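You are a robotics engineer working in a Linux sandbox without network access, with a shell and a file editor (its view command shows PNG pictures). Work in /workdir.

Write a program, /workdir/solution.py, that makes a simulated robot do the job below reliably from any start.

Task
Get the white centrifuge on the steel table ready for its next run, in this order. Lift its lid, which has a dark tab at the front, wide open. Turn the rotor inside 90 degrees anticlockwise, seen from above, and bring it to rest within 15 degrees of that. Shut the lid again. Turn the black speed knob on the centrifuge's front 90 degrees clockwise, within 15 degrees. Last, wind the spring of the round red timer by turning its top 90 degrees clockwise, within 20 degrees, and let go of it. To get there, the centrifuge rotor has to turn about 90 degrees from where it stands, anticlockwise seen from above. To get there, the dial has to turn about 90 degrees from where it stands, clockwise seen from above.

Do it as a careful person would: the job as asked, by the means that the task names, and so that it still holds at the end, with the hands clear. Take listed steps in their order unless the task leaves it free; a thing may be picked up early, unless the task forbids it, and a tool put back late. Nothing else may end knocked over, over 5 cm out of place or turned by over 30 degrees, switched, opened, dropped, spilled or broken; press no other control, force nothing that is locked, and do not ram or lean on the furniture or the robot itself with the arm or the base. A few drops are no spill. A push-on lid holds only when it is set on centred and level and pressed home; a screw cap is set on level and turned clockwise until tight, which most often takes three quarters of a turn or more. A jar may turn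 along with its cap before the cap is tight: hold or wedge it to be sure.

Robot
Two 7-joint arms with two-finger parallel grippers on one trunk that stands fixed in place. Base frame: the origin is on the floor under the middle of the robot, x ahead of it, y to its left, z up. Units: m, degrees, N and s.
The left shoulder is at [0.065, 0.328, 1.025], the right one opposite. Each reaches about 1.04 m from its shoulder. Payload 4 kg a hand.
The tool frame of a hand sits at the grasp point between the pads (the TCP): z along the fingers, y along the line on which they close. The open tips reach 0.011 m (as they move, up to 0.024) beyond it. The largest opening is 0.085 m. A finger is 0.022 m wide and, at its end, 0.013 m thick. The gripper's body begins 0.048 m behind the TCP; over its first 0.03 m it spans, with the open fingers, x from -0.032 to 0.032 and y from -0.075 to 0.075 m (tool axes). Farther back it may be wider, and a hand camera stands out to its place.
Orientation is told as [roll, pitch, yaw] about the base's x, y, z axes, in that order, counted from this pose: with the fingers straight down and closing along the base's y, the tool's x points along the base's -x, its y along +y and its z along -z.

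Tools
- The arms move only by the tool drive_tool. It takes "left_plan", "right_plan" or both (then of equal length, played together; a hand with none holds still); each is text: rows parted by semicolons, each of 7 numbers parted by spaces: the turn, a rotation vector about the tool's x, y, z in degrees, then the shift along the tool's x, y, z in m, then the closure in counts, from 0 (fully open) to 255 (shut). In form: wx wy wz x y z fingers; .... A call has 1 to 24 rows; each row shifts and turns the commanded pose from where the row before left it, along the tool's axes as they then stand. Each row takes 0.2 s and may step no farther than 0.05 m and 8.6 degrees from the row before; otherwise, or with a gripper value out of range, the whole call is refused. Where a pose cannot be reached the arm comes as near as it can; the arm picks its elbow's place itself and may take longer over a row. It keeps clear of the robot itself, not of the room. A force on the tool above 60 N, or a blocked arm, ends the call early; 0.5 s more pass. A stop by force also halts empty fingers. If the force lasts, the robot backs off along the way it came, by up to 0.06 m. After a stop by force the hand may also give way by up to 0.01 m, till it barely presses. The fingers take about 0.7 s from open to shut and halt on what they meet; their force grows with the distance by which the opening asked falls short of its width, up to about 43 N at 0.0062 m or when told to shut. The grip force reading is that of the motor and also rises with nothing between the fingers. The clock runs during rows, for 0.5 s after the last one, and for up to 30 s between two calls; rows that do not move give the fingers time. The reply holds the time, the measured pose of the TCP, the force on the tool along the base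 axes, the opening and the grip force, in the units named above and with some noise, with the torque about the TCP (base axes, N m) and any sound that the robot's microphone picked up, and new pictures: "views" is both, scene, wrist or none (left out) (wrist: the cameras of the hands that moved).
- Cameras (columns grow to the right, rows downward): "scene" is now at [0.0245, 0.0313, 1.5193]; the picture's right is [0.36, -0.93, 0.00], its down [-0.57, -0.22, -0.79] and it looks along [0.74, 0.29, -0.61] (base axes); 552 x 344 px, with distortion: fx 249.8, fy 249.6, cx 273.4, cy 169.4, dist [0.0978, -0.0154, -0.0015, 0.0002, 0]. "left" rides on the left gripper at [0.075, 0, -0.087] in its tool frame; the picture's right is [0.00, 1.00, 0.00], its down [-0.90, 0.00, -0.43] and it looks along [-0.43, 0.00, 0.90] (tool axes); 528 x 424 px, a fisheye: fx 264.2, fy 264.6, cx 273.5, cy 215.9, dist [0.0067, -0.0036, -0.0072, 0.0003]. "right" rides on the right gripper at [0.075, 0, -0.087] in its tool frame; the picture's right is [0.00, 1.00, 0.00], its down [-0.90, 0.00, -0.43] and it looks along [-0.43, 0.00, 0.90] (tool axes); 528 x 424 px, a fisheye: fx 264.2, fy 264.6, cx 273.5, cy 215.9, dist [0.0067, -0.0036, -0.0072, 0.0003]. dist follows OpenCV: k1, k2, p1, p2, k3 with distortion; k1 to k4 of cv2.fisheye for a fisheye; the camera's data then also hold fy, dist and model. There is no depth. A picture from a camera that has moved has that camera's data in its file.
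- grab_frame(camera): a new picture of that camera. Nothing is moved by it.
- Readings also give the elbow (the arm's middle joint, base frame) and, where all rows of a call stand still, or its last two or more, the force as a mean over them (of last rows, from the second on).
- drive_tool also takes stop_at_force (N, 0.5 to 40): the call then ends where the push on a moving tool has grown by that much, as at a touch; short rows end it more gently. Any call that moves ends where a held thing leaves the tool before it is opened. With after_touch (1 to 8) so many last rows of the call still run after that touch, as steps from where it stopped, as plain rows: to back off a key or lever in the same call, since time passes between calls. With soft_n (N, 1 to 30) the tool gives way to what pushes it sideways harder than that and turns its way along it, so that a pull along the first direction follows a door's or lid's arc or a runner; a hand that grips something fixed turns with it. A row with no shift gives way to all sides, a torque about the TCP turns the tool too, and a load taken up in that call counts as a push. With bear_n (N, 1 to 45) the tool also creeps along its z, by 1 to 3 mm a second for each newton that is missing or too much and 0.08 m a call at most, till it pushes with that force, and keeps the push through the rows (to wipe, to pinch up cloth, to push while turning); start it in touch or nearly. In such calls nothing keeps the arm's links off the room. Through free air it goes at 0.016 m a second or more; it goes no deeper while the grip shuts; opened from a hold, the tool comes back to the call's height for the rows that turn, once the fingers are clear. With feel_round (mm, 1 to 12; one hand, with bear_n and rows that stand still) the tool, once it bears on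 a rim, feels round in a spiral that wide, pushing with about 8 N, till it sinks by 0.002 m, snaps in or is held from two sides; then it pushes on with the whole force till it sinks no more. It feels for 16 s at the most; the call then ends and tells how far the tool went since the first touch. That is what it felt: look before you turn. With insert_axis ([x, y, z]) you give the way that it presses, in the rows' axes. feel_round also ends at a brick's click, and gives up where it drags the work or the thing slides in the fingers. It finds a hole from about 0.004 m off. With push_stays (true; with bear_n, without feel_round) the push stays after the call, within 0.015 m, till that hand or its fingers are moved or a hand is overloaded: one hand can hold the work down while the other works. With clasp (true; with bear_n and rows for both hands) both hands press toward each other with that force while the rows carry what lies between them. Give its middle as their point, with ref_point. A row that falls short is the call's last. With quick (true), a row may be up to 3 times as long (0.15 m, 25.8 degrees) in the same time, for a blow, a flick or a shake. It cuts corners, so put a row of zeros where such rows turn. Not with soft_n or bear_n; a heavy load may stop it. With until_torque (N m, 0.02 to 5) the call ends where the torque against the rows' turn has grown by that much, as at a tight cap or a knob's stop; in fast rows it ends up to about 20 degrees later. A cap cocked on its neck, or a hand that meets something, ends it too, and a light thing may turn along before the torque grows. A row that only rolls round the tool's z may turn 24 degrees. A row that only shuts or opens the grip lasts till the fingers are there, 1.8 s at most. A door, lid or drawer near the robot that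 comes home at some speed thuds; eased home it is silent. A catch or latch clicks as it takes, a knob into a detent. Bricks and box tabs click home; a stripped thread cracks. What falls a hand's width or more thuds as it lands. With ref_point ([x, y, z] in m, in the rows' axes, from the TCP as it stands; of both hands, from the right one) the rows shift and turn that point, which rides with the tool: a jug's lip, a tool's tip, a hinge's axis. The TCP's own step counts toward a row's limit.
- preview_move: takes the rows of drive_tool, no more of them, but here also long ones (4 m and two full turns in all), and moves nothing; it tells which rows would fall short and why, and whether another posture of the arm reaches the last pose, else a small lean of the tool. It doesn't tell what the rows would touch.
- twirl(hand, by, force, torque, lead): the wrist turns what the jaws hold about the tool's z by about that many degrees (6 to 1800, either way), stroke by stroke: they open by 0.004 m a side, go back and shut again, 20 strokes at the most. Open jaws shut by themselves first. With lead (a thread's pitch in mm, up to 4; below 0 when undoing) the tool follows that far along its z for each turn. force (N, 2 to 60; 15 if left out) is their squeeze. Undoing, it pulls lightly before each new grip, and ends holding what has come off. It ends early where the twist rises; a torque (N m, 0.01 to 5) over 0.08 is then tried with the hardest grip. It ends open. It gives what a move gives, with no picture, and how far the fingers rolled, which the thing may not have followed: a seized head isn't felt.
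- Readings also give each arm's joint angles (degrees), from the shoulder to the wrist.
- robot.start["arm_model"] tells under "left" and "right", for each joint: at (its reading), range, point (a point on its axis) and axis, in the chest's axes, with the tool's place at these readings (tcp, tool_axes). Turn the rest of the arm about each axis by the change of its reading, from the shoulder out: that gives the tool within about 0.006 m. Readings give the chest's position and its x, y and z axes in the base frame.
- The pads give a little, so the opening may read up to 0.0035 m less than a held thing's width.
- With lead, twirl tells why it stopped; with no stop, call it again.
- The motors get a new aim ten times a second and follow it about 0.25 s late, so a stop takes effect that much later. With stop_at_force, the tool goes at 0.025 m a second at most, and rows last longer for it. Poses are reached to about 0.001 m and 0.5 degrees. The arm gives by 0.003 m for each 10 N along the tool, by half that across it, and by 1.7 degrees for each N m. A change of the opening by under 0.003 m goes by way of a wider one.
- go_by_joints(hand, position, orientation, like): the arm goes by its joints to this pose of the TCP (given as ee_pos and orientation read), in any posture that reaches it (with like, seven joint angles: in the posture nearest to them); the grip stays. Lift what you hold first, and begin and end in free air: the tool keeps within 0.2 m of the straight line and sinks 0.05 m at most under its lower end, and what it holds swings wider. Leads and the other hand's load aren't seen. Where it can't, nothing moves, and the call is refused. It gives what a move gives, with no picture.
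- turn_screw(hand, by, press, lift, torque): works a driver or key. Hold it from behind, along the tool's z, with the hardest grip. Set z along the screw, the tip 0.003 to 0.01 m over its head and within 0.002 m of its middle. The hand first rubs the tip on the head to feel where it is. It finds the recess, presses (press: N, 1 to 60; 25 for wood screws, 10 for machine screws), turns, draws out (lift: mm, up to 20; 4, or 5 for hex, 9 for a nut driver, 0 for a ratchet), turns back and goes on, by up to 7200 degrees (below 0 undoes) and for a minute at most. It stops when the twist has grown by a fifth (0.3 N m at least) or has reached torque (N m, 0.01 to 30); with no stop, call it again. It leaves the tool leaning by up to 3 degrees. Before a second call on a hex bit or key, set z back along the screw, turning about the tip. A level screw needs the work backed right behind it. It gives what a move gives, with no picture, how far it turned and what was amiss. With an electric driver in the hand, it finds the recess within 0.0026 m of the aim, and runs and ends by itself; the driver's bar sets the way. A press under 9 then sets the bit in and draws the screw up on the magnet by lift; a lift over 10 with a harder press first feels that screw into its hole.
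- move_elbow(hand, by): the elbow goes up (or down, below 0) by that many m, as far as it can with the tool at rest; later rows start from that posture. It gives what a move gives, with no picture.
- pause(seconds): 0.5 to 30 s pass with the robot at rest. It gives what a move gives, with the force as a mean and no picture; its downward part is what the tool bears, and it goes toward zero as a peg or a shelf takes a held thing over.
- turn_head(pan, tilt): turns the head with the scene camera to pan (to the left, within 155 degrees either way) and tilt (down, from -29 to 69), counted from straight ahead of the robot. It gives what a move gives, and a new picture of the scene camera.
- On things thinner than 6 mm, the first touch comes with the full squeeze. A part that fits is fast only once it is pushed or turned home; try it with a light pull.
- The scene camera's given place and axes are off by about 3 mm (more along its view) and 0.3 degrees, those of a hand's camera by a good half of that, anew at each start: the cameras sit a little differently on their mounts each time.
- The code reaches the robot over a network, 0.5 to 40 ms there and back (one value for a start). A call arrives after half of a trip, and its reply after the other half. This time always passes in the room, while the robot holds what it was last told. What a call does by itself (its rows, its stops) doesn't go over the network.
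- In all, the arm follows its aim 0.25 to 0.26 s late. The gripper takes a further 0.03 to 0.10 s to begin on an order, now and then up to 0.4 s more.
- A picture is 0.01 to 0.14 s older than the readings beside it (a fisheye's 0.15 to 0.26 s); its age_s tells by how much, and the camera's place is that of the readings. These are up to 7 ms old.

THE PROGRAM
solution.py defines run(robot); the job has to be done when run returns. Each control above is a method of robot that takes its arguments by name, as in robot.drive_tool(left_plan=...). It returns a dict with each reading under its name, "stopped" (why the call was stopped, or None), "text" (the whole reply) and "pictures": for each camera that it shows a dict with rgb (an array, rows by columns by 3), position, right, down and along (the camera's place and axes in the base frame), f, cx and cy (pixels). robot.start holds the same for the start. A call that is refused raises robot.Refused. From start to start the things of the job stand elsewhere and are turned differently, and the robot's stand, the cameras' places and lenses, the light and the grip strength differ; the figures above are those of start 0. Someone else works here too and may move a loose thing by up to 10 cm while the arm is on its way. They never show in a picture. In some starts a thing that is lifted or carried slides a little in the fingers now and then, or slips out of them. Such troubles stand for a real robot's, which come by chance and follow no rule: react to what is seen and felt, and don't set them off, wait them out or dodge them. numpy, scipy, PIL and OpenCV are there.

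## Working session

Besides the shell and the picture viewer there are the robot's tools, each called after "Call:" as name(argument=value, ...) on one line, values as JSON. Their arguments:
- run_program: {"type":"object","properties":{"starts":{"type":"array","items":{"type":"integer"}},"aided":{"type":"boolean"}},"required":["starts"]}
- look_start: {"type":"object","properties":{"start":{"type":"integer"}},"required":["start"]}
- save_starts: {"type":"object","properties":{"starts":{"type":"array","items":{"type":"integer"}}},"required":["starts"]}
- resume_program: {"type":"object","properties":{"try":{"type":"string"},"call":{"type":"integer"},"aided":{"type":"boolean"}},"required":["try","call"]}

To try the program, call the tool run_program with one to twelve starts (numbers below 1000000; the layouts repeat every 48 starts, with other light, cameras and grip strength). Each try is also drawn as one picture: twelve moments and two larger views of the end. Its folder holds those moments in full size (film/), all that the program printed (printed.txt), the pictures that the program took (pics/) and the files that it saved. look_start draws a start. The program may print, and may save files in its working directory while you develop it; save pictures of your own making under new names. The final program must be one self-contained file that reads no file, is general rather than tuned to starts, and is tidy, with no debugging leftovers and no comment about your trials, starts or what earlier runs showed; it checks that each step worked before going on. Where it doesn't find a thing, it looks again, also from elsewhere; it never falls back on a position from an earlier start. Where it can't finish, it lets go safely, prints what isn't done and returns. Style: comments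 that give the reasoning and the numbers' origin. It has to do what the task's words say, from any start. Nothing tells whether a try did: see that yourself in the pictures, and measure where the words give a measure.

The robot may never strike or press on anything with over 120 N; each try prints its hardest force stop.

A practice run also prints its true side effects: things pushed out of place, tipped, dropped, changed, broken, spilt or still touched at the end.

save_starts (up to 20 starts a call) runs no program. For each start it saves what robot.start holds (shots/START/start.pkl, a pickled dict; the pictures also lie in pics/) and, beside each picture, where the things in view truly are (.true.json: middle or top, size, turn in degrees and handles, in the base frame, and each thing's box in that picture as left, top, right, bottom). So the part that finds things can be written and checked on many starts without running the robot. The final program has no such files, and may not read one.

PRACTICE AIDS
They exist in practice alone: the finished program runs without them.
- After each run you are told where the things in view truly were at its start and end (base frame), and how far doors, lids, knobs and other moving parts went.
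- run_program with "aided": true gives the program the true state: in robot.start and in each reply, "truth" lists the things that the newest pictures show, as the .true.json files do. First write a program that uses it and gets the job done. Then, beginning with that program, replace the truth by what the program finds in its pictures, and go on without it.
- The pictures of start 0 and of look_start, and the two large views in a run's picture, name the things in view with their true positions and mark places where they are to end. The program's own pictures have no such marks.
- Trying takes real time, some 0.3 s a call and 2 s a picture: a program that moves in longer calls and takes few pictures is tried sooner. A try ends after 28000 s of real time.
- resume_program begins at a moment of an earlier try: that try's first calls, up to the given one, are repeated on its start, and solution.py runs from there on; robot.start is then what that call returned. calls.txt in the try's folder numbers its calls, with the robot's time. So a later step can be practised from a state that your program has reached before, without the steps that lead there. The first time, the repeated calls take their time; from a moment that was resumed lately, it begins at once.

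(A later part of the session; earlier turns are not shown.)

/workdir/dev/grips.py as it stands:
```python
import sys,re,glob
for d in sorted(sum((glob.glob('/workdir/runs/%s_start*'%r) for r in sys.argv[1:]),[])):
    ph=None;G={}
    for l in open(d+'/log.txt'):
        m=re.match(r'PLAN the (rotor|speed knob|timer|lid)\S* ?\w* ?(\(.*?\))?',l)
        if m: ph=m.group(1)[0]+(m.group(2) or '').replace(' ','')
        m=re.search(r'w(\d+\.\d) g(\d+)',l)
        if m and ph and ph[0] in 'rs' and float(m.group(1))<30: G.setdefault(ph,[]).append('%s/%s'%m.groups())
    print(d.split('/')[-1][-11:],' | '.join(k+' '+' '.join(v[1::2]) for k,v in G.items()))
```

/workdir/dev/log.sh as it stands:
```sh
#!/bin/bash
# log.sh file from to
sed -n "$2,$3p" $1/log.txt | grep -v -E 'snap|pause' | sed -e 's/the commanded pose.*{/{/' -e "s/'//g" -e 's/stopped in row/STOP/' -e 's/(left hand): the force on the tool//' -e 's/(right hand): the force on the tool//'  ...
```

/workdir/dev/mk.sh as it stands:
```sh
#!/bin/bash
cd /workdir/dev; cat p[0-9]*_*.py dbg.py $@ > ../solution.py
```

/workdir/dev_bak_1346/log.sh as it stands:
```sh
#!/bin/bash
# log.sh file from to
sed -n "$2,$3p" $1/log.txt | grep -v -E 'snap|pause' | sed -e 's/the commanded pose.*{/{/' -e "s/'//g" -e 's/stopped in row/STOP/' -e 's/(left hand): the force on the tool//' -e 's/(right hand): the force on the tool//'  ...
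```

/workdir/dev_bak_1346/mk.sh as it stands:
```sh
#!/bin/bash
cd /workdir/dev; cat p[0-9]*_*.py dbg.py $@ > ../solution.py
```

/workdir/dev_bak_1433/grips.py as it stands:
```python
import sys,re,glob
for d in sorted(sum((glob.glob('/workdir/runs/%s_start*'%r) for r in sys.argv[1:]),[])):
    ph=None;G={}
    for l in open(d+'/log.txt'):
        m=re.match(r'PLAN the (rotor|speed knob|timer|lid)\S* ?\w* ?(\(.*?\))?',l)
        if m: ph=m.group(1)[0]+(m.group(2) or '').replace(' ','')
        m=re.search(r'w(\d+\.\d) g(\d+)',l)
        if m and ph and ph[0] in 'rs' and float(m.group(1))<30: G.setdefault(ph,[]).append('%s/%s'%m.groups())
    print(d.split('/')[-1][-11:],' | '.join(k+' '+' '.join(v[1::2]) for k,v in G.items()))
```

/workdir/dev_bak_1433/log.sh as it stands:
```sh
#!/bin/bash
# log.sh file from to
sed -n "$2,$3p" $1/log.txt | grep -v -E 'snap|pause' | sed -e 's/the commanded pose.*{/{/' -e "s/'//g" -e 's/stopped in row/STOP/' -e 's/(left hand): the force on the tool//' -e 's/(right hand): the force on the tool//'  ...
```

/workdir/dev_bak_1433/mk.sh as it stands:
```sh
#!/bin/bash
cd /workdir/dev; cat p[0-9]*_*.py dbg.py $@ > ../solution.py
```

```bash
cd /workdir/dev && python3 sum.py 034; n=$(grep -n "FAULT timer" ../runs/034_start79/log.txt | head -1 | cut -d: -f1); ./log.sh ../runs/034_start79 $n 999 190
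```

```text
79
     1N tabR 1N view of the tableR 1N rotorL(12,180,-1) 1N rotorL(12,200,-1) 5N 22/22,22/23,22/23,22/22 edgeL 2N knobL(47,8,-1) 1N knobR(53,8,-1) 6N 30/31,30/28,31/27 timerR(45,140,1) 1N timerR(45,160,1) 11N 0/0,32/32,0/15,26/25,26/26,26/25
    FAULT tab
    FOLLOW [-59.4  28.9  -2.3] -7.94 0.03
    While opening the lid: the centrifuge is not where it was seen
    FAULT rotor
    While turning the rotor: the rotor is not seen where it should be
    FOLLOW [26.8 17.   1.9] -5.15 0.03
    FAULT shut
    FOLLOW [-12.5  45.6  -1.1] 2.72 0.03
    While shutting the lid: the centrifuge has been moved
    FAULT knob
    While turning the speed knob: the speed knob is not seen where it should be
    FOLLOW [-10.4   7.3  -2.6] -3.86 0.012
    FAULT timer
    FAULT timer2
    While winding the timer: the fingers met something on their way to the timer
82
     2N view of the tableR 1N tabL 2N rotorL(22,180,1) 1N view of the tableL 1N rotorL(22,200,-1) 7N 23/24,22/23,21/22,21/22 edgeL 2N knobL(53,16,-1) 1N knobR(47,8,-1) 6N 30/32,30/29,30/28 timerR(45,200,1) 1N timerR(38,200,1) 11N 0/0,31/31 timerR(38,180,1) 11N 0/3,21/21,22/21,22/20
    FAULT tab
    While opening the lid: no arm has a clear way to the lid's tab
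    FOLLOW [-57.   27.2   0.6] -7.85 0.03
    FAULT rotor
    While turning the rotor: the rotor is not seen where it should be
    FOLLOW [31.2 19.7  0.3] -4.63 0.03
    FAULT shut
    FOLLOW [-7.1 47.5 -6.6] 2.95 0.03
    While shutting the lid: the centrifuge has been moved
    FAULT knob
    While turning the speed knob: the speed knob is not seen where it should be
    FOLLOW [-18.6   3.1  -1.1] -4.33 0.012
    FAULT timer
    FAULT timer2
    While winding the timer: the fingers missed the timer
121
     1N tabR 2N view of the tableR 1N rotorR(12,340,-1) 6N 22/22,23/23,23/22,23/23 edgeL 3N knobR(62,-24,-1) 5N 30/30,30/27,32/28 timerR(45,180,1) 2N timerR(38,180,1) 11N 0/0,31/32,0/11,24/24,25/25,26/26
    FAULT tab
    FOLLOW [-58.9  26.2   1.2] -8.77 0.03
    While opening the lid: the centrifuge is not where it was seen
    FAULT rotor
    While turning the rotor: the rotor is not seen where it should be
    FOLLOW [25.  16.4  1.9] -4.99 0.03
    FAULT shut
    FOLLOW [-11.7  44.   -2.6] 3.28 0.03
    While shutting the lid: the centrifuge has been moved
    FAULT knob
    dq11
    While turning the speed knob: the speed knob is not seen where it should be
    FOLLOW [-8.7  6.8  1.1] -4.59 0.012
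    FAULT timer
    FAULT timer2
    While winding the timer: the fingers missed the timer
FAULT timer
#212 go r t290 [  50.  -226.5  115.1] F [-0.6 -0.6  0.3] M [ 0.02 -0.02  0.05] w40.6 g0 [-18, 32, -78, 112, 76, 45, 124] dq1 
#213 go r t291 [ 111.1 -244.9  116.2] F [-0.8 -0.3  0.1] M [0.04 0.01 0.03] w40.6 g0 [-16, 30, -72, 110, 76, 53, 110] dq1 
#214 go r t293 [ 181.3 -274.8  110.7] F [-0.4 -0.2  0.5] M [ 0.02  0.02 -0.02] w40.6 g0 [-10, 32, -64, 106, 76, 66, 86] dq2 
#215 go r t295 [ 237.9 -314.4  118.7] F [-0.3 -0.   0.1] M [0.01 0.01 0.04] w40.6 g0 [-5, 33, -56, 102, 77, 78, 62] dq2 
#216 go r t296 [ 235.2 -312.4  110.5] F [-0.2 -0.5  0.2] M [ 0.04 -0.02 -0.03] w40.6 g0 [-4, 35, -56, 101, 77, 79, 61] dq3 
#217 preview every row is in reach
#218 dr r t297 [ 235.6 -313.   110.6] F [ 0.3 -0.1  0.2] M [0.05 0.02 0.01] w40.0 g0 [-4, 34, -56, 101, 77, 79, 61]  
PLAN the timer right (45, 140, 1) 211 options 0.3s cost 0.2
#219 dr r t298 [ 235.7 -312.9  110.6] F [-0.4 -0.7  0.2] M [0.02 0.01 0.03] w84.8 g0 [-4, 34, -56, 101, 77, 79, 61]  
#222 go r t301 [ 222.4 -256.2  111. ] F [-0.2  0.6  0.2] M [ 0.03  0.   -0.02] w84.8 g0 [-11, 38, -66, 104, 87, 72, 72] dq3 
#223 preview every row is in reach
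#224 dr r t302 [ 222.2 -256.   111.7] F [ 0.  -0.3  0.6] M [-0.01 -0.01  0.  ] w84.8 g0 [-11, 38, -66, 103, 87, 72, 72]  
PLAN the timer right (45, 160, 1) 193 options 0.1s cost 0.2
TURN rolled 0.0 -> 0.0; best 0 0.96, far 0.16
TURN timer 0.0 pointer 0.003 0.005
#227 dr r t304 [ 246.1 -254.5   90. ] F [ 0.2 -0.5 -0.6] M [0.02 0.02 0.02] w84.8 g0 [-24, 39, -70, 110, 95, 56, 82]  
#228 dr r t306 [ 267.4 -234.8   61. ] F [ 0.8 -0.2 -0.5] M [-0.03  0.03  0.03] w84.8 g0 [-22, 44, -66, 108, 100, 56, 81]  
#229 dr r t308 [ 268.3 -235.5   61.4] F [ 0.5 -0.1  0.9] M [ 0.04  0.04 -0.02] w62.1 g20 [-22, 44, -66, 108, 101, 55, 82]  
#230 dr r t311 [ 266.2 -231.9   61.4] F [-0.6 -2.6 10.4] M [-0.03  0.03  0.02] w62.1 g21 [-1, 48, -56, 91, 88, 80, 64]  
#231 dr r t313 [ 266.1 -232.    61.4] F [ 0.3  0.9 -0.2] M [ 0.01 -0.01  0.02] w85.0 g0 [-1, 48, -56, 91, 88, 80, 64]  
#232 dr r t314 [ 237.9 -236.    82. ] F [-0.1 -0.4  0.5] M [-0.02 -0.02  0.  ] w85.0 g0 [1, 45, -57, 91, 85, 82, 64]  
#233 dr r t315 [ 221.7 -256.1  111. ] F [0.2 0.2 0.7] M [0.01 0.04 0.01] w85.0 g0 [-10, 38, -65, 104, 86, 71, 72]  
TURN rolled -31.6 -> -31.8; best -32 0.91, far 0.11
TURN timer -31.8 pointer 0.005 0.004
FAULT timer2
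#236 dr r t317 [ 244.8 -217.5   90.4] F [ 0.3 -0.4  0.1] M [ 0.01  0.03 -0.03] w85.0 g0 [-18, 42, -67, 104, 94, 57, 85]  
#237 dr r t319 [ 260.3 -205.1   75.8] F [0.4 0.2 0.3] M [-0.02 -0.01  0.02] w85.1 g0 [-17, 44, -65, 102, 97, 57, 85]  STOP 2  changed by as much as was asked; the commanded pose now lies on 
#238 dr r t320 [ 260.3 -205.1   75.8] F [0.6 0.3 0.2] M [-0.01 -0.    0.04] w84.7 g0 [-17, 44, -65, 102, 97, 57, 84]  
#239 dr r t321 [ 238.9 -223.7  104.4] F [ 0.9 -0.1  0.2] M [0.01 0.04 0.  ] w84.7 g0 [-19, 40, -68, 105, 93, 57, 85]  
#240 dr r t322 [ 220.6 -218.5  110.4] F [0.1 0.9 0.2] M [-0.03  0.01 -0.01] w84.7 g0 [-5, 41, -63, 97, 87, 72, 75]  
While winding the timer: the fingers met something on their way to the timer
#241 turn_head {pan: 6.541040958473664, tilt: 34.33997433968753} 
follow [ 1.5 -0.6  0.6] 0.22 0.03
#246 go r t327 [ 145.9 -234.6  137.1] F [0.8 0.1 0.4] M [-0.01  0.04 -0.03] w84.7 g0 [-17, 38, -74, 87, 54, 69, 51] dq2 
#247 go r t329 [  48.6 -226.4  266.8] F [-1.4 -1.1 -0.2] M [-0.04 -0.01  0.04] w84.7 g0 [-29, 37, -88, 76, 23, 68, 26] dq2 
#248 preview every row is in reach
#249 dr r t330 [  48.5 -226.3  266.8] F [1.  0.7 0.4] M [0.01 0.01 0.  ] w84.7 g0 [-29, 38, -88, 76, 23, 68, 26]  
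PLAN a view of the table right [array([-0.29,  0.5 , -0.82]), array([-0.29,  0.5 , -0.82])] 15 options 0.1s cost 0.0
#250 dr r t331 [  48.4 -226.4  266.8] F [-0.1  0.3  0.6] M [ 0.   -0.01  0.02] w84.7 g0 [-29, 38, -88, 76, 23, 68, 26]  
follow [ 0.6 -0.6 -2.8] 0.23 0.012
#253 go r t336 [ 146.3 -265.2  131.9] F [-0.4 -0.  -0.3] M [ 0.   -0.04 -0.01] w84.7 g0 [-21, 39, -79, 90, 55, 72, 51] dq2 
#254 go r t338 [ 220.2 -253.6  110.7] F [-0.3 -1.3  0.4] M [-0.03  0.01 -0.03] w84.7 g0 [-12, 42, -72, 103, 89, 77, 72] dq3 
#255 preview every row is in reach
#256 dr r t339 [ 220.3 -253.7  110.8] F [-0.9 -0.2 -0.1] M [-0.01  0.01  0.02] w84.7 g0 [-12, 42, -72, 103, 89, 77, 72]  
PLAN the timer right (45, 160, 1) 189 options 0.6s cost 0.2
TURN rolled 0.0 -> 15.0; best 15 0.94, far 0.94
TURN timer 15.0 pointer 0.004 0.006
#259 dr r t341 [ 244.4 -250.7   89.7] F [-0.4  0.1 -0.1] M [ 0.01 -0.06 -0.02] w84.7 g0 [-23, 44, -75, 109, 97, 65, 81]  
#260 dr r t343 [ 267.4 -233.6   61.4] F [ 0.2 -0.1 -0.7] M [-0.01 -0.04  0.02] w84.7 g0 [-22, 48, -71, 107, 102, 63, 81]  
#261 dr r t345 [ 267.1 -234.    61.5] F [-0.4 -0.1  0.5] M [0.01 0.01 0.01] w61.7 g21 [-22, 48, -71, 107, 102, 63, 81]  
#262 dr r t349 [ 266.1 -232.    61.1] F [ 0.6 -2.  10.1] M [-0.08 -0.07  0.03] w61.7 g21 [-4, 50, -62, 93, 92, 82, 65]  
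#263 dr r t350 [ 266.1 -232.1   61.1] F [-1.2 -0.1 -0.8] M [-0.01  0.01  0.01] w85.0 g0 [-4, 50, -62, 93, 92, 82, 65]  
#264 dr r t351 [ 237.  -237.2   81.4] F [ 0.2 -0.6  0.6] M [0.01 0.01 0.01] w85.0 g0 [-2, 47, -63, 94, 89, 84, 64]  
#265 dr r t352 [ 222.1 -252.7  112.4] F [0.5 0.5 0.3] M [0.01 0.   0.03] w85.0 g0 [-12, 41, -71, 102, 89, 76, 73]  
TURN rolled -25.6 -> -25.3; best -25 0.93, far 0.12
TURN timer -25.3 pointer 0.006 0.004
#268 dr r t354 [ 245.9 -250.8   91.1] F [-0.1  0.5  0.4] M [-0.01 -0.04 -0.01] w85.0 g0 [-23, 43, -74, 108, 96, 63, 82]  
#269 dr r t356 [ 267.8 -233.5   61.8] F [0.4 0.1 0. ] M [-0.01 -0.04  0.02] w85.0 g0 [-22, 48, -70, 106, 101, 62, 81]  
#270 dr r t358 [ 267.9 -233.7   62. ] F [ 0.1 -0.4  0.1] M [-0.    0.01  0.02] w62.1 g20 [-22, 48, -70, 106, 101, 62, 81]  
#271 dr r t362 [ 266.8 -231.3   61.8] F [ 0.2 -3.3  9.1] M [ 0.04 -0.01  0.01] w62.1 g21 [-4, 50, -61, 93, 91, 81, 65]  
#272 dr r t363 [ 266.5 -231.3   61.9] F [-0.4  0.3 -0.1] M [-0.01  0.01  0.02] w85.0 g0 [-4, 50, -61, 93, 91, 81, 65]  
#273 dr r t364 [ 239.8 -237.3   83.2] F [ 0.1 -0.8 -0.5] M [0.03 0.06 0.  ] w84.8 g0 [-2, 47, -62, 93, 88, 83, 65]  
#274 dr r t365 [ 221.1 -253.1  111.1] F [ 0.1  0.3 -0.1] M [ 0.06 -0.04 -0.01] w85.3 g0 [-12, 41, -70, 103, 89, 76, 72]  
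TURN rolled -25.8 -> -25.9; best -26 0.86, far 0.24
TURN timer -25.9 pointer 0.004 0.003
#277 dr r t367 [ 243.7 -249.8   90.5] F [-0.9  0.3  1.1] M [-0.05  0.02  0.01] w85.3 g0 [-22, 42, -73, 109, 96, 62, 81]  
#278 dr r t369 [ 266.9 -232.    61.3] F [-0.1 -0.9 -0.2] M [ 0.01 -0.01  0.01] w84.7 g0 [-21, 47, -69, 106, 101, 62, 80]  
#279 dr r t370 [ 267.  -231.9   61.6] F [-0.1  0.5  1. ] M [-0.01 -0.01 -0.01] w61.2 g21 [-20, 47, -69, 106, 101, 62, 80]  
#280 dr r t374 [ 266.1 -229.7   61.5] F [ 0.9 -3.3  9.5] M [-0.28 -0.05 -0.01] w61.2 g21 [-3, 50, -60, 92, 91, 81, 65]  
#281 dr r t376 [ 266.  -229.6   61.5] F [-0.3 -0.3  0.4] M [ 0.01 -0.01  0.01] w85.0 g0 [-3, 49, -60, 92, 91, 81, 65]  
#282 dr r t377 [ 237.6 -234.7   83.2] F [ 0.6 -0.1 -0.2] M [-0.01  0.09  0.  ] w85.0 g0 [-2, 46, -62, 93, 88, 83, 65]  
#283 dr r t378 [ 221.9 -253.   111.5] F [-0.2  0.2  0.1] M [0.01 0.01 0.05] w85.0 g0 [-11, 40, -69, 103, 88, 75, 72]  
TURN rolled -25.7 -> -25.4; best -25 0.74, far 0.25
TURN timer -25.4 pointer 0.003 0.004
Done: rotor 91 degrees anticlockwise, speed knob 88 and timer 93 degrees clockwise, lid shut.
#286 go r t381 [ 170.9 -297.6  243.6] F [ 0.4 -0.1  0.4] M [0.01 0.01 0.01] w85.0 g0 [22, 19, -36, 100, 75, 82, 86] dq1 
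#287 go r t383 [ 134.2 -410.6  368.3] F [-0.2 -0.9 -0.1] M [ 0.03 -0.03  0.03] w85.0 g0 [45, -1, -12, 98, 63, 91, 100] dq7 
#288 go r t385 [ 154.2 -512.7  354.5] F [ 0.2  0.9 -0.1] M [-0.01 -0.01 -0.02] w85.0 g0 [82, -21, 26, 95, 49, 98, 115] dq2 
#289 go r t387 [ 154.2 -525.8  229.1] F [ 0.1 -0.5 -1. ] M [0.03 0.01 0.  ] w85.0 g0 [116, -42, 60, 93, 37, 107, 129] dq0 
```

View /workdir/runs/034_start79/film.png

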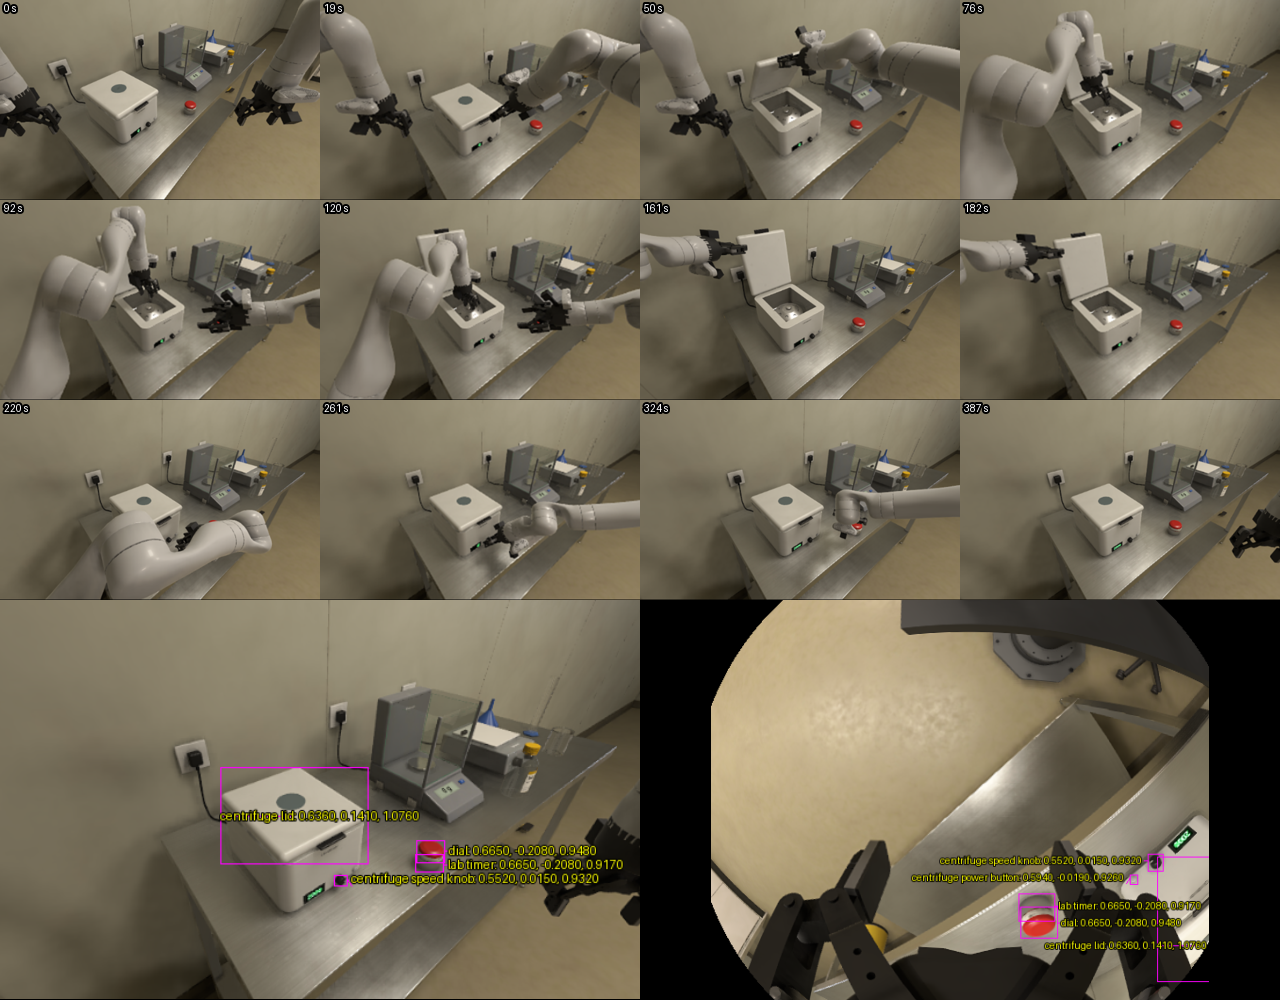

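```bash
cd /workdir/dev && ./mk.sh && tail -3 ../solution.py
```

```text
def _f4(s,m):
    r=_rf(s,m);log('TURN rolled %.1f -> %.1f; best %d 1.00, phase %.1f'%(s.rolled,r,round(r),m));return r
Rotor.followed=_f4
```

Call:
run_program(starts=[144,146,148,153,157,161,169,173])

```text
start 144: the program ran to its end; ended at 272 s after 176 calls; force stops 0; side effects: none; picture: runs/035_start144/film.png
truly, at the start (base frame, m): centrifuge lid middle [0.671, 0.176, 1.076], turned to -0.0 degrees (shut 0.0, open 100.0); centrifuge speed knob middle [0.587, 0.05, 0.932], turned to 0.0 degrees (shut 0.0, open 270.0); dial middle [0.572, -0.039, 0.948], turned to 0.0 degrees (shut 0.0, open 355.0); centrifuge middle [0.673, 0.178, 0.98], turned -45.0 degrees; lab timer middle [0.572, -0.039, 0.917], turned 169.0 degrees
truly, at the end (base frame, m): centrifuge lid middle [0.671, 0.176, 1.076], turned to -0.0 degrees (shut 0.0, open 100.0); centrifuge speed knob middle [0.587, 0.05, 0.932], turned to 90.4 degrees (shut 0.0, open 270.0); dial middle [0.571, -0.033, 0.948], turned to 83.3 degrees (shut 0.0, open 355.0); lab timer middle [0.571, -0.033, 0.917], turned 161.0 degrees
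truly, parts that move: centrifuge lid turns from 0 (shut) to 100 (open) degrees: -0 at the start, -0 to 100 on the way, -0 at the end; centrifuge speed knob turns from 0 (shut) to 270 (open) degrees: 0 at the start, 0 to 91.3 on the way, 90.4 at the end; dial turns from 0 (shut) to 355 (open) degrees: 0 at the start, 0 to 84.7 on the way, 83.3 at the end; centrifuge power button slides from 0 (shut) to 2 (open) mm: -0 at the start, -0 to -0 on the way, -0 at the end; centrifuge rotor turns from 0 (shut) to 180 (open) degrees: -0 at the start, -0 to 90.3 on the way, 90.3 at the end
Done: rotor 90 degrees anticlockwise, speed knob 89 and timer 94 degrees clockwise, lid shut.

start 146: the program ran to its end; ended at 298 s after 180 calls; force stops 0; side effects: none; picture: runs/035_start146/film.png
truly, at the start (base frame, m): centrifuge lid middle [0.707, 0.141, 1.076], turned to -0.0 degrees (shut 0.0, open 100.0); centrifuge speed knob middle [0.623, 0.015, 0.932], turned to 0.0 degrees (shut 0.0, open 270.0); dial middle [0.479, 0.049, 0.948], turned to 0.0 degrees (shut 0.0, open 355.0); lab timer middle [0.479, 0.049, 0.917], turned 127.0 degrees; centrifuge middle [0.709, 0.143, 0.98], turned -45.0 degrees
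truly, at the end (base frame, m): centrifuge lid middle [0.707, 0.141, 1.076], turned to -0.0 degrees (shut 0.0, open 100.0); centrifuge speed knob middle [0.623, 0.015, 0.932], turned to 90.0 degrees (shut 0.0, open 270.0); dial middle [0.487, 0.054, 0.948], turned to 89.9 degrees (shut 0.0, open 355.0)
truly, parts that move: centrifuge lid turns from 0 (shut) to 100 (open) degrees: -0 at the start, -0 to 100 on the way, -0 at the end; centrifuge speed knob turns from 0 (shut) to 270 (open) degrees: 0 at the start, 0 to 90 on the way, 90 at the end; dial turns from 0 (shut) to 355 (open) degrees: 0 at the start, 0 to 91.8 on the way, 89.9 at the end; centrifuge power button slides from 0 (shut) to 2 (open) mm: -0 at the start, -0 to -0 on the way, -0 at the end; centrifuge rotor turns from 0 (shut) to 180 (open) degrees: -0 at the start, -0 to 89.8 on the way, 89.8 at the end; lab balance tare button slides from 0 (shut) to 2 (open) mm: -0 at the start, -0 to -0 on the way, -0 at the end
Done: rotor 90 degrees anticlockwise, speed knob 90 and timer 95 degrees clockwise, lid shut.

start 148: the program ran to its end; ended at 292 s after 204 calls; force stops 0; side effects: none; picture: runs/035_start148/film.png
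truly, at the start (base frame, m): centrifuge lid middle [0.549, -0.35, 1.076], turned to -0.0 degrees (shut 0.0, open 100.0); centrifuge speed knob middle [0.401, -0.38, 0.932], turned to 0.0 degrees (shut 0.0, open 270.0); dial middle [0.338, -0.32, 0.948], turned to 0.0 degrees (shut 0.0, open 355.0); lab timer middle [0.338, -0.32, 0.917], turned -69.0 degrees; centrifuge power button middle [0.407, -0.434, 0.926], slid to -0.0 (shut 0.0, open 0.002); centrifuge middle [0.552, -0.35, 0.98], turned -90.0 degrees
truly, at the end (base frame, m): centrifuge lid middle [0.549, -0.35, 1.076], turned to -0.0 degrees (shut 0.0, open 100.0); centrifuge speed knob middle [0.401, -0.38, 0.932], turned to 89.9 degrees (shut 0.0, open 270.0); dial middle [0.339, -0.325, 0.948], turned to 89.2 degrees (shut 0.0, open 355.0); centrifuge power button middle [0.407, -0.434, 0.926], slid to -0.0 (shut 0.0, open 0.002); lab timer middle [0.339, -0.325, 0.917], turned -72.0 degrees
truly, parts that move: centrifuge lid turns from 0 (shut) to 100 (open) degrees: -0 at the start, -0 to 100 on the way, -0 at the end; centrifuge speed knob turns from 0 (shut) to 270 (open) degrees: 0 at the start, 0 to 89.9 on the way, 89.9 at the end; dial turns from 0 (shut) to 355 (open) degrees: 0 at the start, 0 to 90.9 on the way, 89.2 at the end; centrifuge power button slides from 0 (shut) to 2 (open) mm: -0 at the start, -0 to -0 on the way, -0 at the end; centrifuge rotor turns from 0 (shut) to 180 (open) degrees: -0 at the start, -0.1 to 89.7 on the way, 89.7 at the end
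Done: rotor 90 degrees anticlockwise, speed knob 89 and timer 94 degrees clockwise, lid shut.

start 153: the program ran to its end; ended at 263 s after 171 calls; force stops 0; side effects: none; picture: runs/035_start153/film.png
truly, at the start (base frame, m): centrifuge lid middle [0.649, -0.4, 1.076], turned to -0.0 degrees (shut 0.0, open 100.0); centrifuge speed knob middle [0.501, -0.43, 0.932], turned to 0.0 degrees (shut 0.0, open 270.0); centrifuge middle [0.652, -0.4, 0.98], turned -90.0 degrees
truly, at the end (base frame, m): centrifuge lid middle [0.649, -0.4, 1.076], turned to -0.0 degrees (shut 0.0, open 100.0); centrifuge speed knob middle [0.501, -0.43, 0.932], turned to 89.5 degrees (shut 0.0, open 270.0); centrifuge power button middle [0.507, -0.484, 0.926], slid to -0.0 (shut 0.0, open 0.002); centrifuge middle [0.652, -0.4, 0.98], turned -90.0 degrees
truly, parts that move: centrifuge lid turns from 0 (shut) to 100 (open) degrees: -0 at the start, -0 to 100 on the way, -0 at the end; centrifuge speed knob turns from 0 (shut) to 270 (open) degrees: 0 at the start, 0 to 89.5 on the way, 89.5 at the end; centrifuge power button slides from 0 (shut) to 2 (open) mm: -0 at the start, -0 to -0 on the way, -0 at the end; dial turns from 0 (shut) to 355 (open) degrees: 0 at the start, 0 to 90.7 on the way, 88.6 at the end; centrifuge rotor turns from 0 (shut) to 180 (open) degrees: 0 at the start, 0 to 90.5 on the way, 90.5 at the end; lab balance side door slides from 0 (shut) to 108 (open) mm: 0 at the start, 0 to 0 on the way, 0 at the end
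Done: rotor 90 degrees anticlockwise, speed knob 90 and timer 94 degrees clockwise, lid shut.

start 157: the program ran to its end; ended at 278 s after 178 calls; force stops 0; side effects: none; picture: runs/035_start157/film.png
truly, at the start (base frame, m): centrifuge lid middle [0.742, 0.176, 1.076], turned to -0.0 degrees (shut 0.0, open 100.0); centrifuge speed knob middle [0.658, 0.05, 0.932], turned to 0.0 degrees (shut 0.0, open 270.0); dial middle [0.787, -0.148, 0.948], turned to 0.0 degrees (shut 0.0, open 355.0); centrifuge middle [0.744, 0.178, 0.98], turned -45.0 degrees
truly, at the end (base frame, m): centrifuge lid middle [0.742, 0.176, 1.076], turned to -0.0 degrees (shut 0.0, open 100.0); centrifuge speed knob middle [0.658, 0.05, 0.932], turned to 89.7 degrees (shut 0.0, open 270.0); dial middle [0.793, -0.159, 0.948], turned to 85.4 degrees (shut 0.0, open 355.0)
truly, parts that move: centrifuge lid turns from 0 (shut) to 100 (open) degrees: -0 at the start, -0 to 100 on the way, -0 at the end; centrifuge speed knob turns from 0 (shut) to 270 (open) degrees: 0 at the start, 0 to 89.7 on the way, 89.7 at the end; dial turns from 0 (shut) to 355 (open) degrees: 0 at the start, 0 to 86.6 on the way, 85.4 at the end; centrifuge power button slides from 0 (shut) to 2 (open) mm: -0 at the start, -0 to -0 on the way, -0 at the end; centrifuge rotor turns from 0 (shut) to 180 (open) degrees: 0 at the start, 0 to 96.8 on the way, 86.8 at the end; lab balance tare button slides from 0 (shut) to 2 (open) mm: -0 at the start, -0 to -0 on the way, -0 at the end
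Done: rotor 87 degrees anticlockwise, speed knob 89 and timer 94 degrees clockwise, lid shut.

start 161: the program ran to its end; ended at 256 s after 168 calls; force stops 0; side effects: none; picture: runs/035_start161/film.png
truly, at the start (base frame, m): centrifuge lid middle [0.649, 0.15, 1.076], turned to -0.0 degrees (shut 0.0, open 100.0); centrifuge speed knob middle [0.501, 0.12, 0.932], turned to 0.0 degrees (shut 0.0, open 270.0); dial middle [0.666, -0.096, 0.948], turned to 0.0 degrees (shut 0.0, open 355.0); lab balance tare button middle [0.551, -0.46, 0.961], slid to -0.0 (shut 0.0, open 0.002); bottle cap middle [0.45, -0.62, 1.069], turned -90.0 degrees; balance pan middle [0.671, -0.4, 0.993], turned -90.0 degrees; waste bottle middle [0.45, -0.62, 0.988], turned -90.0 degrees; lab balance side door middle [0.67, -0.501, 1.092], slid to 0.0 (shut 0.0, open 0.108); centrifuge power button middle [0.507, 0.066, 0.926], slid to -0.0 (shut 0.0, open 0.002); centrifuge middle [0.652, 0.15, 0.98], turned -90.0 degrees; lab timer middle [0.666, -0.096, 0.917], turned 29.0 degrees
truly, at the end (base frame, m): centrifuge lid middle [0.649, 0.15, 1.076], turned to -0.0 degrees (shut 0.0, open 100.0); centrifuge speed knob middle [0.501, 0.12, 0.932], turned to 89.3 degrees (shut 0.0, open 270.0); dial middle [0.669, -0.102, 0.948], turned to 87.7 degrees (shut 0.0, open 355.0); bottle cap middle [0.45, -0.62, 1.069], turned -90.0 degrees; waste bottle middle [0.45, -0.62, 0.988], turned -90.0 degrees; centrifuge power button middle [0.507, 0.066, 0.926], slid to -0.0 (shut 0.0, open 0.002); centrifuge middle [0.652, 0.15, 0.98], turned -90.0 degrees; stirrer plate heat dial middle [0.513, -0.755, 0.95], turned to 270.0 degrees (shut 270.0,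 open 0.0)
truly, parts that move: centrifuge lid turns from 0 (shut) to 100 (open) degrees: -0 at the start, -0 to 100 on the way, -0 at the end; centrifuge speed knob turns from 0 (shut) to 270 (open) degrees: 0 at the start, 0 to 89.3 on the way, 89.3 at the end; dial turns from 0 (shut) to 355 (open) degrees: 0 at the start, 0 to 90.1 on the way, 87.7 at the end; lab balance tare button slides from 0 (shut) to 2 (open) mm: -0 at the start, -0 to -0 on the way, -0 at the end; lab balance side door slides from 0 (shut) to 108 (open) mm: 0 at the start, 0 to 0 on the way, 0 at the end; centrifuge power button slides from 0 (shut) to 2 (open) mm: -0 at the start, -0 to -0 on the way, -0 at the end; centrifuge rotor turns from 0 (shut) to 180 (open) degrees: 0 at the start, 0 to 91.9 on the way, 91.9 at the end; stirrer plate heat dial turns from 270 (shut) to 0 (open) degrees: 270 at the start, 270 to 270 on the way, 270 at the end
Done: rotor 91 degrees anticlockwise, speed knob 89 and timer 94 degrees clockwise, lid shut.

start 169: the program ran to its end; ended at 251 s after 164 calls; force stops 0; side effects: none; picture: runs/035_start169/film.png
truly, at the start (base frame, m): centrifuge lid middle [0.549, -0.4, 1.076], turned to -0.0 degrees (shut 0.0, open 100.0); centrifuge speed knob middle [0.401, -0.43, 0.932], turned to 0.0 degrees (shut 0.0, open 270.0); dial middle [0.513, -0.666, 0.948], turned to 0.0 degrees (shut 0.0, open 355.0); lab timer middle [0.513, -0.666, 0.917], turned -81.0 degrees
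truly, at the end (base frame, m): centrifuge lid middle [0.549, -0.4, 1.076], turned to -0.0 degrees (shut 0.0, open 100.0); centrifuge speed knob middle [0.401, -0.43, 0.932], turned to 90.4 degrees (shut 0.0, open 270.0); dial middle [0.518, -0.677, 0.948], turned to 91.6 degrees (shut 0.0, open 355.0); centrifuge power button middle [0.407, -0.484, 0.926], slid to -0.0 (shut 0.0, open 0.002); lab timer middle [0.518, -0.677, 0.917], turned -85.0 degrees
truly, parts that move: centrifuge lid turns from 0 (shut) to 100 (open) degrees: -0 at the start, -0 to 100 on the way, -0 at the end; centrifuge speed knob turns from 0 (shut) to 270 (open) degrees: 0 at the start, 0 to 90.4 on the way, 90.4 at the end; dial turns from 0 (shut) to 355 (open) degrees: 0 at the start, 0 to 92.5 on the way, 91.6 at the end; centrifuge rotor turns from 0 (shut) to 180 (open) degrees: -0 at the start, -0 to 90.3 on the way, 90.3 at the end; centrifuge power button slides from 0 (shut) to 2 (open) mm: -0 at the start, -0 to -0 on the way, -0 at the end; lab balance side door slides from 0 (shut) to 108 (open) mm: 0 at the start, 0 to 0 on the way, 0 at the end
Done: rotor 90 degrees anticlockwise, speed knob 90 and timer 92 degrees clockwise, lid shut.

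start 173: the program ran to its end; ended at 254 s after 168 calls; force stops 0; side effects: none; picture: runs/035_start173/film.png
truly, at the start (base frame, m): centrifuge lid middle [0.699, 0.1, 1.076], turned to -0.0 degrees (shut 0.0, open 100.0); centrifuge speed knob middle [0.551, 0.07, 0.932], turned to 0.0 degrees (shut 0.0, open 270.0); dial middle [0.855, -0.11, 0.948], turned to 0.0 degrees (shut 0.0, open 355.0); bottle cap middle [0.5, -0.67, 1.069], turned -90.0 degrees; balance pan middle [0.721, -0.45, 0.993], turned -90.0 degrees; waste bottle middle [0.5, -0.67, 0.988], turned -90.0 degrees; lab balance side door middle [0.72, -0.551, 1.092], slid to 0.0 (shut 0.0, open 0.108); centrifuge power button middle [0.557, 0.016, 0.926], slid to -0.0 (shut 0.0, open 0.002); centrifuge middle [0.702, 0.1, 0.98], turned -90.0 degrees
truly, at the end (base frame, m): centrifuge lid middle [0.699, 0.1, 1.076], turned to -0.0 degrees (shut 0.0, open 100.0); centrifuge speed knob middle [0.551, 0.07, 0.932], turned to 90.3 degrees (shut 0.0, open 270.0); dial middle [0.864, -0.118, 0.948], turned to 86.1 degrees (shut 0.0, open 355.0); bottle cap middle [0.5, -0.67, 1.069], turned -90.0 degrees; waste bottle middle [0.5, -0.67, 0.988], turned -90.0 degrees; balance pan middle [0.721, -0.45, 0.993], turned -90.0 degrees; lab balance side door middle [0.72, -0.551, 1.092], slid to 0.0 (shut 0.0, open 0.108); centrifuge power button middle [0.557, 0.016, 0.926], slid to -0.0 (shut 0.0, open 0.002)
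truly, parts that move: centrifuge lid turns from 0 (shut) to 100 (open) degrees: -0 at the start, -0 to 100 on the way, -0 at the end; centrifuge speed knob turns from 0 (shut) to 270 (open) degrees: 0 at the start, 0 to 90.3 on the way, 90.3 at the end; dial turns from 0 (shut) to 355 (open) degrees: 0 at the start, 0 to 88 on the way, 86.1 at the end; lab balance side door slides from 0 (shut) to 108 (open) mm: 0 at the start, 0 to 0 on the way, 0 at the end; centrifuge power button slides from 0 (shut) to 2 (open) mm: -0 at the start, -0 to -0 on the way, -0 at the end; lab balance tare button slides from 0 (shut) to 2 (open) mm: -0 at the start, -0 to -0 on the way, -0 at the end; centrifuge rotor turns from 0 (shut) to 180 (open) degrees: -0 at the start, -0 to 90.1 on the way, 90.1 at the end
Done: rotor 90 degrees anticlockwise, speed knob 90 and timer 94 degrees clockwise, lid shut.
```

```bash
cd /workdir/dev && python3 sum.py 035; python3 grips.py 035; a=$(grep -n "PLAN the rotor" ../runs/035_start157/log.txt | head -1 | cut -d: -f1); b=$(grep -n "PLAN the lid's edge" ../runs/035_start157/log.txt | head -1 | cut -d: -f1); ./log.sh ../runs/035_start157 $a $b 170
```

```text
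144  2N tabL 1N rotorL(12,200,-1) 6N 22/22,22/24,22/22,22/23 edgeL 2N knobR(62,24,-1) 8N 30/31,30/28,31/29 timerR(45,200,1) 11N 31/31,31/31,32/32?
146
     2N tabL 2N rotorL(22,180,1) 5N 22/23,22/22,22/23,22/21 edgeL 3N knobR(53,-16,-1) 5N 30/31,30/31,29/30 timerR(45,280,1) 12N 31/32,31/33,31/32
    dq58
148  1N tabR 1N rotorR(12,340,1) 6N 22/22,22/22,23/23,22/22 edgeL 2N timerL(38,140,1) 2N knobL(58,24,-1) 5N 30/29,30/31,30/29 timerL(45,140,1) 10N 31/31,31/30,16/16,16/16
153
     1N tabR 2N rotorR(22,200,1) 5N 23/23,22/23,22/23,21/21 edgeR 3N knobR(58,-16,-1) 5N 30/32,29/29,30/29 timerR(38,180,1) 10N 32/33,31/34,29/30
    dq15
157  1N tabL 2N rotorL(30,180,-1) 6N 22/24,22/23,22/29,14/21,7/10 edgeL 2N knobL(47,8,-1) 6N 30/33,30/28,30/27 timerR(45,180,1) 11N 31/34,30/32,30/31
161
     1N tabL 2N rotorL(22,200,1) 8N 22/23,22/23,22/22,22/23 edgeL 3N knobL(58,-16,-1) 6N 30/30,30/29,31/28 timerL(38,180,1) 10N 31/33,31/32,30/31
    REFUSED go_by_joints it found no way there; nothing moved
    #84 dr l t135 [   0.5 -135.9  186.6] F [ 0.1 -0.4  0.4] M [ 0.01  0.   -0.04] w65.5 g0 [-22, 8, -65, 112, 56, 42, 14]  heard: thud 
169  1N tabR 3N rotorR(12,200,-1) 3N 22/23,22/23,22/22,22/22 edgeL 2N knobR(62,-24,-1) 4N 30/30,30/26,32/32 timerR(38,180,1) 12N 31/34,31/33,31/32
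173
     1N tabL 2N rotorL(22,260,-1) 4N 23/23,22/23,22/22,23/23 edgeL 4N knobL(53,-8,-1) 5N 30/31,30/28,31/30 timerR(38,200,1) 10N 31/34,31/32,30/30
    REFUSED go_by_joints it found no way there; nothing moved
35_start144 r(12,200,-1) 24.4/30 25.4/27 25.3/33 24.4/33 | s(62,24,-1) 22.9/27 22.3/24 23.1/27
35_start146 r(22,180,1) 24.5/37 24.1/37 24.8/37 24.3/37 | s(53,-16,-1) 23.1/37 23.2/38 23.1/37
35_start148 r(12,340,1) 25.1/21 24.9/20 25.4/18 24.0/21 | s(58,24,-1) 23.0/20 23.3/20 23.3/20
35_start153 r(22,200,1) 24.7/31 24.5/35 23.9/27 25.0/30 | s(58,-16,-1) 23.2/32 23.3/29 23.0/28
35_start157 r(30,180,-1) 23.5/35 23.6/38 22.7/35 23.0/40 22.8/40 | s(47,8,-1) 22.7/41 23.0/41 23.3/42
35_start161 r(22,200,1) 24.4/37 24.3/36 25.0/36 24.9/35 | s(58,-16,-1) 23.2/38 23.2/38 23.0/38
35_start169 r(12,200,-1) 23.9/18 24.1/23 25.9/19 24.5/22 | s(62,-24,-1) 23.3/19 23.5/23 23.5/22
35_start173 r(22,260,-1) 24.9/24 25.2/23 24.7/22 25.0/23 | s(53,-8,-1) 23.3/24 22.4/24 23.3/24
PLAN the rotor left (30, 180, -1) 122 options 0.5s cost 0.6
#38 dr l t71 [-45.5   0.2 216.1] F [-0.7  0.7  0.2] M [ 0.   -0.01  0.  ] w45.0 g0 [26, 39, 57, 58, 120, -84, -115]  
follow [0.3 0.3 2. ] 0.06 0.012
#41 dr l t73 [-25.2   4.7 182.1] F [ 0.2 -0.9  0.6] M [-0.    0.04 -0.03] w45.0 g0 [20, 45, 52, 52, 117, -88, -106]  
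#42 dr l t75 [ -5.3   0.6 146.7] F [-0.   0.6  0.2] M [ 0.02 -0.04  0.  ] w45.0 g0 [22, 48, 53, 54, 115, -84, -105]  
#43 dr l t77 [ -5.9   1.8 148.1] F [-1.1  2.9  1.8] M [ 0.05 -0.01  0.02] w24.1 g39 [22, 47, 53, 54, 115, -84, -105]  
#44 dr l t80 [ -6.2  -1.3 149. ] F [-1.5  1.8  2.7] M [-0.02  0.04  0.02] w23.5 g35 [34, 44, 62, 66, 118, -72, -123]  
#45 dr l t80 [ -5.8  -1.7 146.8] F [ 0.3  0.  -0.4] M [ 0.02 -0.02 -0.01] w44.5 g0 [34, 44, 61, 66, 118, -72, -123]  
#46 dr l t81 [-25.5  -5.9 181.7] F [0.6 1.1 0. ] M [ 0.03  0.   -0.02] w44.5 g0 [35, 41, 63, 66, 120, -75, -124]  
#47 dr l t82 [-45.4   0.1 216.6] F [ 0.5  0.1 -0.6] M [0.02 0.01 0.01] w44.5 g0 [26, 40, 59, 57, 120, -85, -116]  
follow [0.4 0.5 2.2] 0.05 0.012
TURN rolled 22.5 -> 24.1; best 24 1.00, phase -21.1
#50 dr l t84 [-25.    4.9 181.4] F [-0.4 -0.   0.2] M [ 0.03 -0.01 -0.03] w44.5 g0 [20, 45, 54, 52, 116, -88, -106]  
#51 dr l t87 [ -5.4   1.2 147.6] F [0.3 0.6 0.3] M [-0.01 -0.01 -0.01] w44.5 g0 [22, 48, 53, 53, 115, -84, -105]  
#52 dr l t88 [ -5.5   1.7 148.1] F [-0.4  0.7  1.7] M [ 0.01 -0.02  0.01] w23.7 g40 [22, 47, 53, 54, 115, -84, -105]  
#53 dr l t91 [ -6.2  -1.  148.7] F [-2.7 -1.6  4. ] M [-0.02  0.02  0.  ] w23.6 g38 [34, 44, 61, 65, 118, -72, -123]  
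#54 dr l t93 [ -6.6  -1.  148.2] F [ 0.7 -0.6  0. ] M [-0.01 -0.    0.  ] w44.9 g0 [34, 44, 61, 66, 118, -72, -123]  
#55 dr l t94 [-24.6  -4.7 182. ] F [ 1.1 -0.2 -0.4] M [0.04 0.01 0.  ] w44.9 g0 [34, 41, 62, 65, 120, -75, -124]  
#56 dr l t95 [-45.    0.1 216.9] F [-0.8 -0.4 -0.7] M [-0.04  0.02 -0.03] w44.9 g0 [26, 40, 59, 57, 120, -85, -115]  
follow [0.4 0.4 1.9] 0.07 0.012
TURN rolled 22.0 -> 22.8; best 23 1.00, phase 1.7
#59 dr l t97 [-25.1   5.5 181.8] F [0.7 0.  0.2] M [-0.01 -0.   -0.05] w44.9 g0 [20, 45, 53, 51, 116, -88, -106]  
#60 dr l t99 [ -4.8   1.3 146.7] F [-0.5  0.2  1. ] M [-0.01 -0.03  0.03] w44.9 g0 [22, 48, 53, 53, 115, -84, -105]  
#61 dr l t101 [ -6.1   1.7 149.1] F [-1.7  0.3  1.9] M [ 0.03  0.01 -0.01] w23.2 g35 [22, 47, 53, 53, 116, -84, -106]  
#62 dr l t104 [ -6.5  -0.8 149.5] F [-1.6 -0.   4.8] M [ 0.04 -0.01 -0.03] w22.7 g35 [34, 44, 60, 66, 118, -72, -122]  
#63 dr l t105 [ -6.9  -1.  149. ] F [ 0.2  0.6 -0.2] M [0.02 0.01 0.01] w45.2 g0 [34, 44, 60, 66, 118, -72, -122]  
#64 dr l t106 [-25.5  -5.5 181.9] F [-0.1 -0.  -0.4] M [-0.01  0.01  0.02] w45.2 g0 [34, 40, 62, 66, 120, -75, -123]  
#65 dr l t107 [-45.6   0.4 215.8] F [-0.1  0.2 -0.2] M [-0.02  0.02 -0.01] w45.2 g0 [26, 40, 58, 57, 120, -85, -115]  
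follow [0.5 0.5 2.1] 0.08 0.012
TURN rolled 21.5 -> 28.6; best 29 1.00, phase -14.7
#68 dr l t109 [-25.    4.3 180.6] F [-0.2  0.4 -0.5] M [-0.01  0.01  0.03] w45.2 g0 [22, 44, 54, 54, 117, -86, -109]  
#69 dr l t111 [ -5.3   1.5 145.6] F [-0.3 -0.   0.1] M [-0.04 -0.04 -0.01] w45.2 g0 [24, 46, 54, 56, 116, -82, -108]  
#70 dr l t113 [ -6.5   1.5 148. ] F [-2.7 -2.   3.2] M [-0.07  0.06 -0.01] w23.7 g42 [24, 47, 54, 55, 116, -82, -108]  
#71 dr l t115 [ -6.9  -0.5 148. ] F [-4.1 -2.4  3.8] M [-0.06  0.06 -0.03] w23.0 g40 [32, 44, 59, 64, 118, -74, -120]  
#72 dr l t116 [ -7.1  -0.4 148.1] F [ 0.1  0.4 -1. ] M [-0.02 -0.01  0.06] w44.7 g0 [32, 44, 59, 64, 118, -74, -120]  
#73 dr l t117 [-25.4  -3.1 180.4] F [ 0.4 -0.7 -0.5] M [0.04 0.02 0.01] w44.7 g0 [32, 41, 60, 63, 120, -77, -120]  
#74 dr l t118 [-45.6   0.9 216.9] F [ 0.4 -0.4 -0.5] M [ 0.01 -0.04  0.02] w44.7 g0 [26, 39, 58, 58, 120, -84, -115]  
follow [0.3 0.3 2.1] 0.01 0.012
TURN rolled 14.5 -> 21.5; best 21 1.00, phase 6.8
#77 dr l t120 [-25.3  -0.9 181.8] F [ 0.5 -0.9 -0.1] M [ 0.04 -0.05  0.02] w44.7 g0 [29, 41, 58, 61, 119, -79, -117]  
#78 dr l t122 [ -5.5   0.2 147.2] F [0.1 0.8 0.9] M [ 0.01 -0.04 -0.01] w44.7 g0 [30, 44, 57, 62, 118, -75, -116]  
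#79 dr l t124 [ -5.9   0.1 149. ] F [-2.3 -2.3  1.1] M [ 0.04  0.01 -0.03] w23.1 g42 [30, 44, 57, 62, 118, -76, -117]  
#80 dr l t126 [ -6.2   0.7 149.2] F [-2.1 -2.8  1.1] M [-0.01  0.03 -0.01] w22.8 g40 [26, 46, 55, 58, 117, -80, -111]  
#81 dr l t127 [ -5.5   1.6 148.1] F [-0.8 -0.4  0.7] M [0.04 0.01 0.  ] w45.4 g0 [26, 46, 54, 58, 117, -80, -111]  
#82 dr l t128 [-26.1   2.1 182.8] F [-0.2  0.1  0.5] M [-0.04 -0.01 -0.05] w45.4 g0 [25, 43, 55, 57, 119, -83, -112]  
#83 dr l t129 [-44.6   0.4 216.6] F [ 0.6 -0.2 -0.6] M [-0.03 -0.    0.02] w45.4 g0 [26, 39, 57, 58, 120, -84, -115]  
follow [0.4 0.4 1.8] 0.02 0.012
TURN rolled -6.9 -> -10.0; best -10 1.00, phase -3.2
#86 go l t137 [-139.5  107.6  422.6] F [ 0.4 -0.3 -0.2] M [-0.01 -0.01 -0.02] w45.4 g0 [16, 13, 43, 86, 98, -46, -96] dq0 
#87 go l t138 [-156.7  121.4  427.4] F [ 0.1 -0.2  1.2] M [ 0.02 -0.01 -0.01] w45.4 g0 [13, 11, 40, 88, 95, -42, -94] dq2 
#88 go l t139 [-175.2  139.5  427.4] F [-0.5 -0.2 -0.9] M [ 0.04  0.01 -0.02] w45.4 g0 [12, 11, 40, 90, 92, -39, -93] dq1 
#89 preview every row is in reach
#90 dr l t139 [-174.9  139.1  426.8] F [ 0.3  0.6 -0.6] M [ 0.03 -0.03  0.  ] w45.4 g0 [12, 11, 40, 90, 92, -38, -93]  
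PLAN the lids edge left [array([ 0.81,  0.55, -0.21]), array([ 0.52,  0.74, -0.42])] 540 options 2.1s cost 0.1
```

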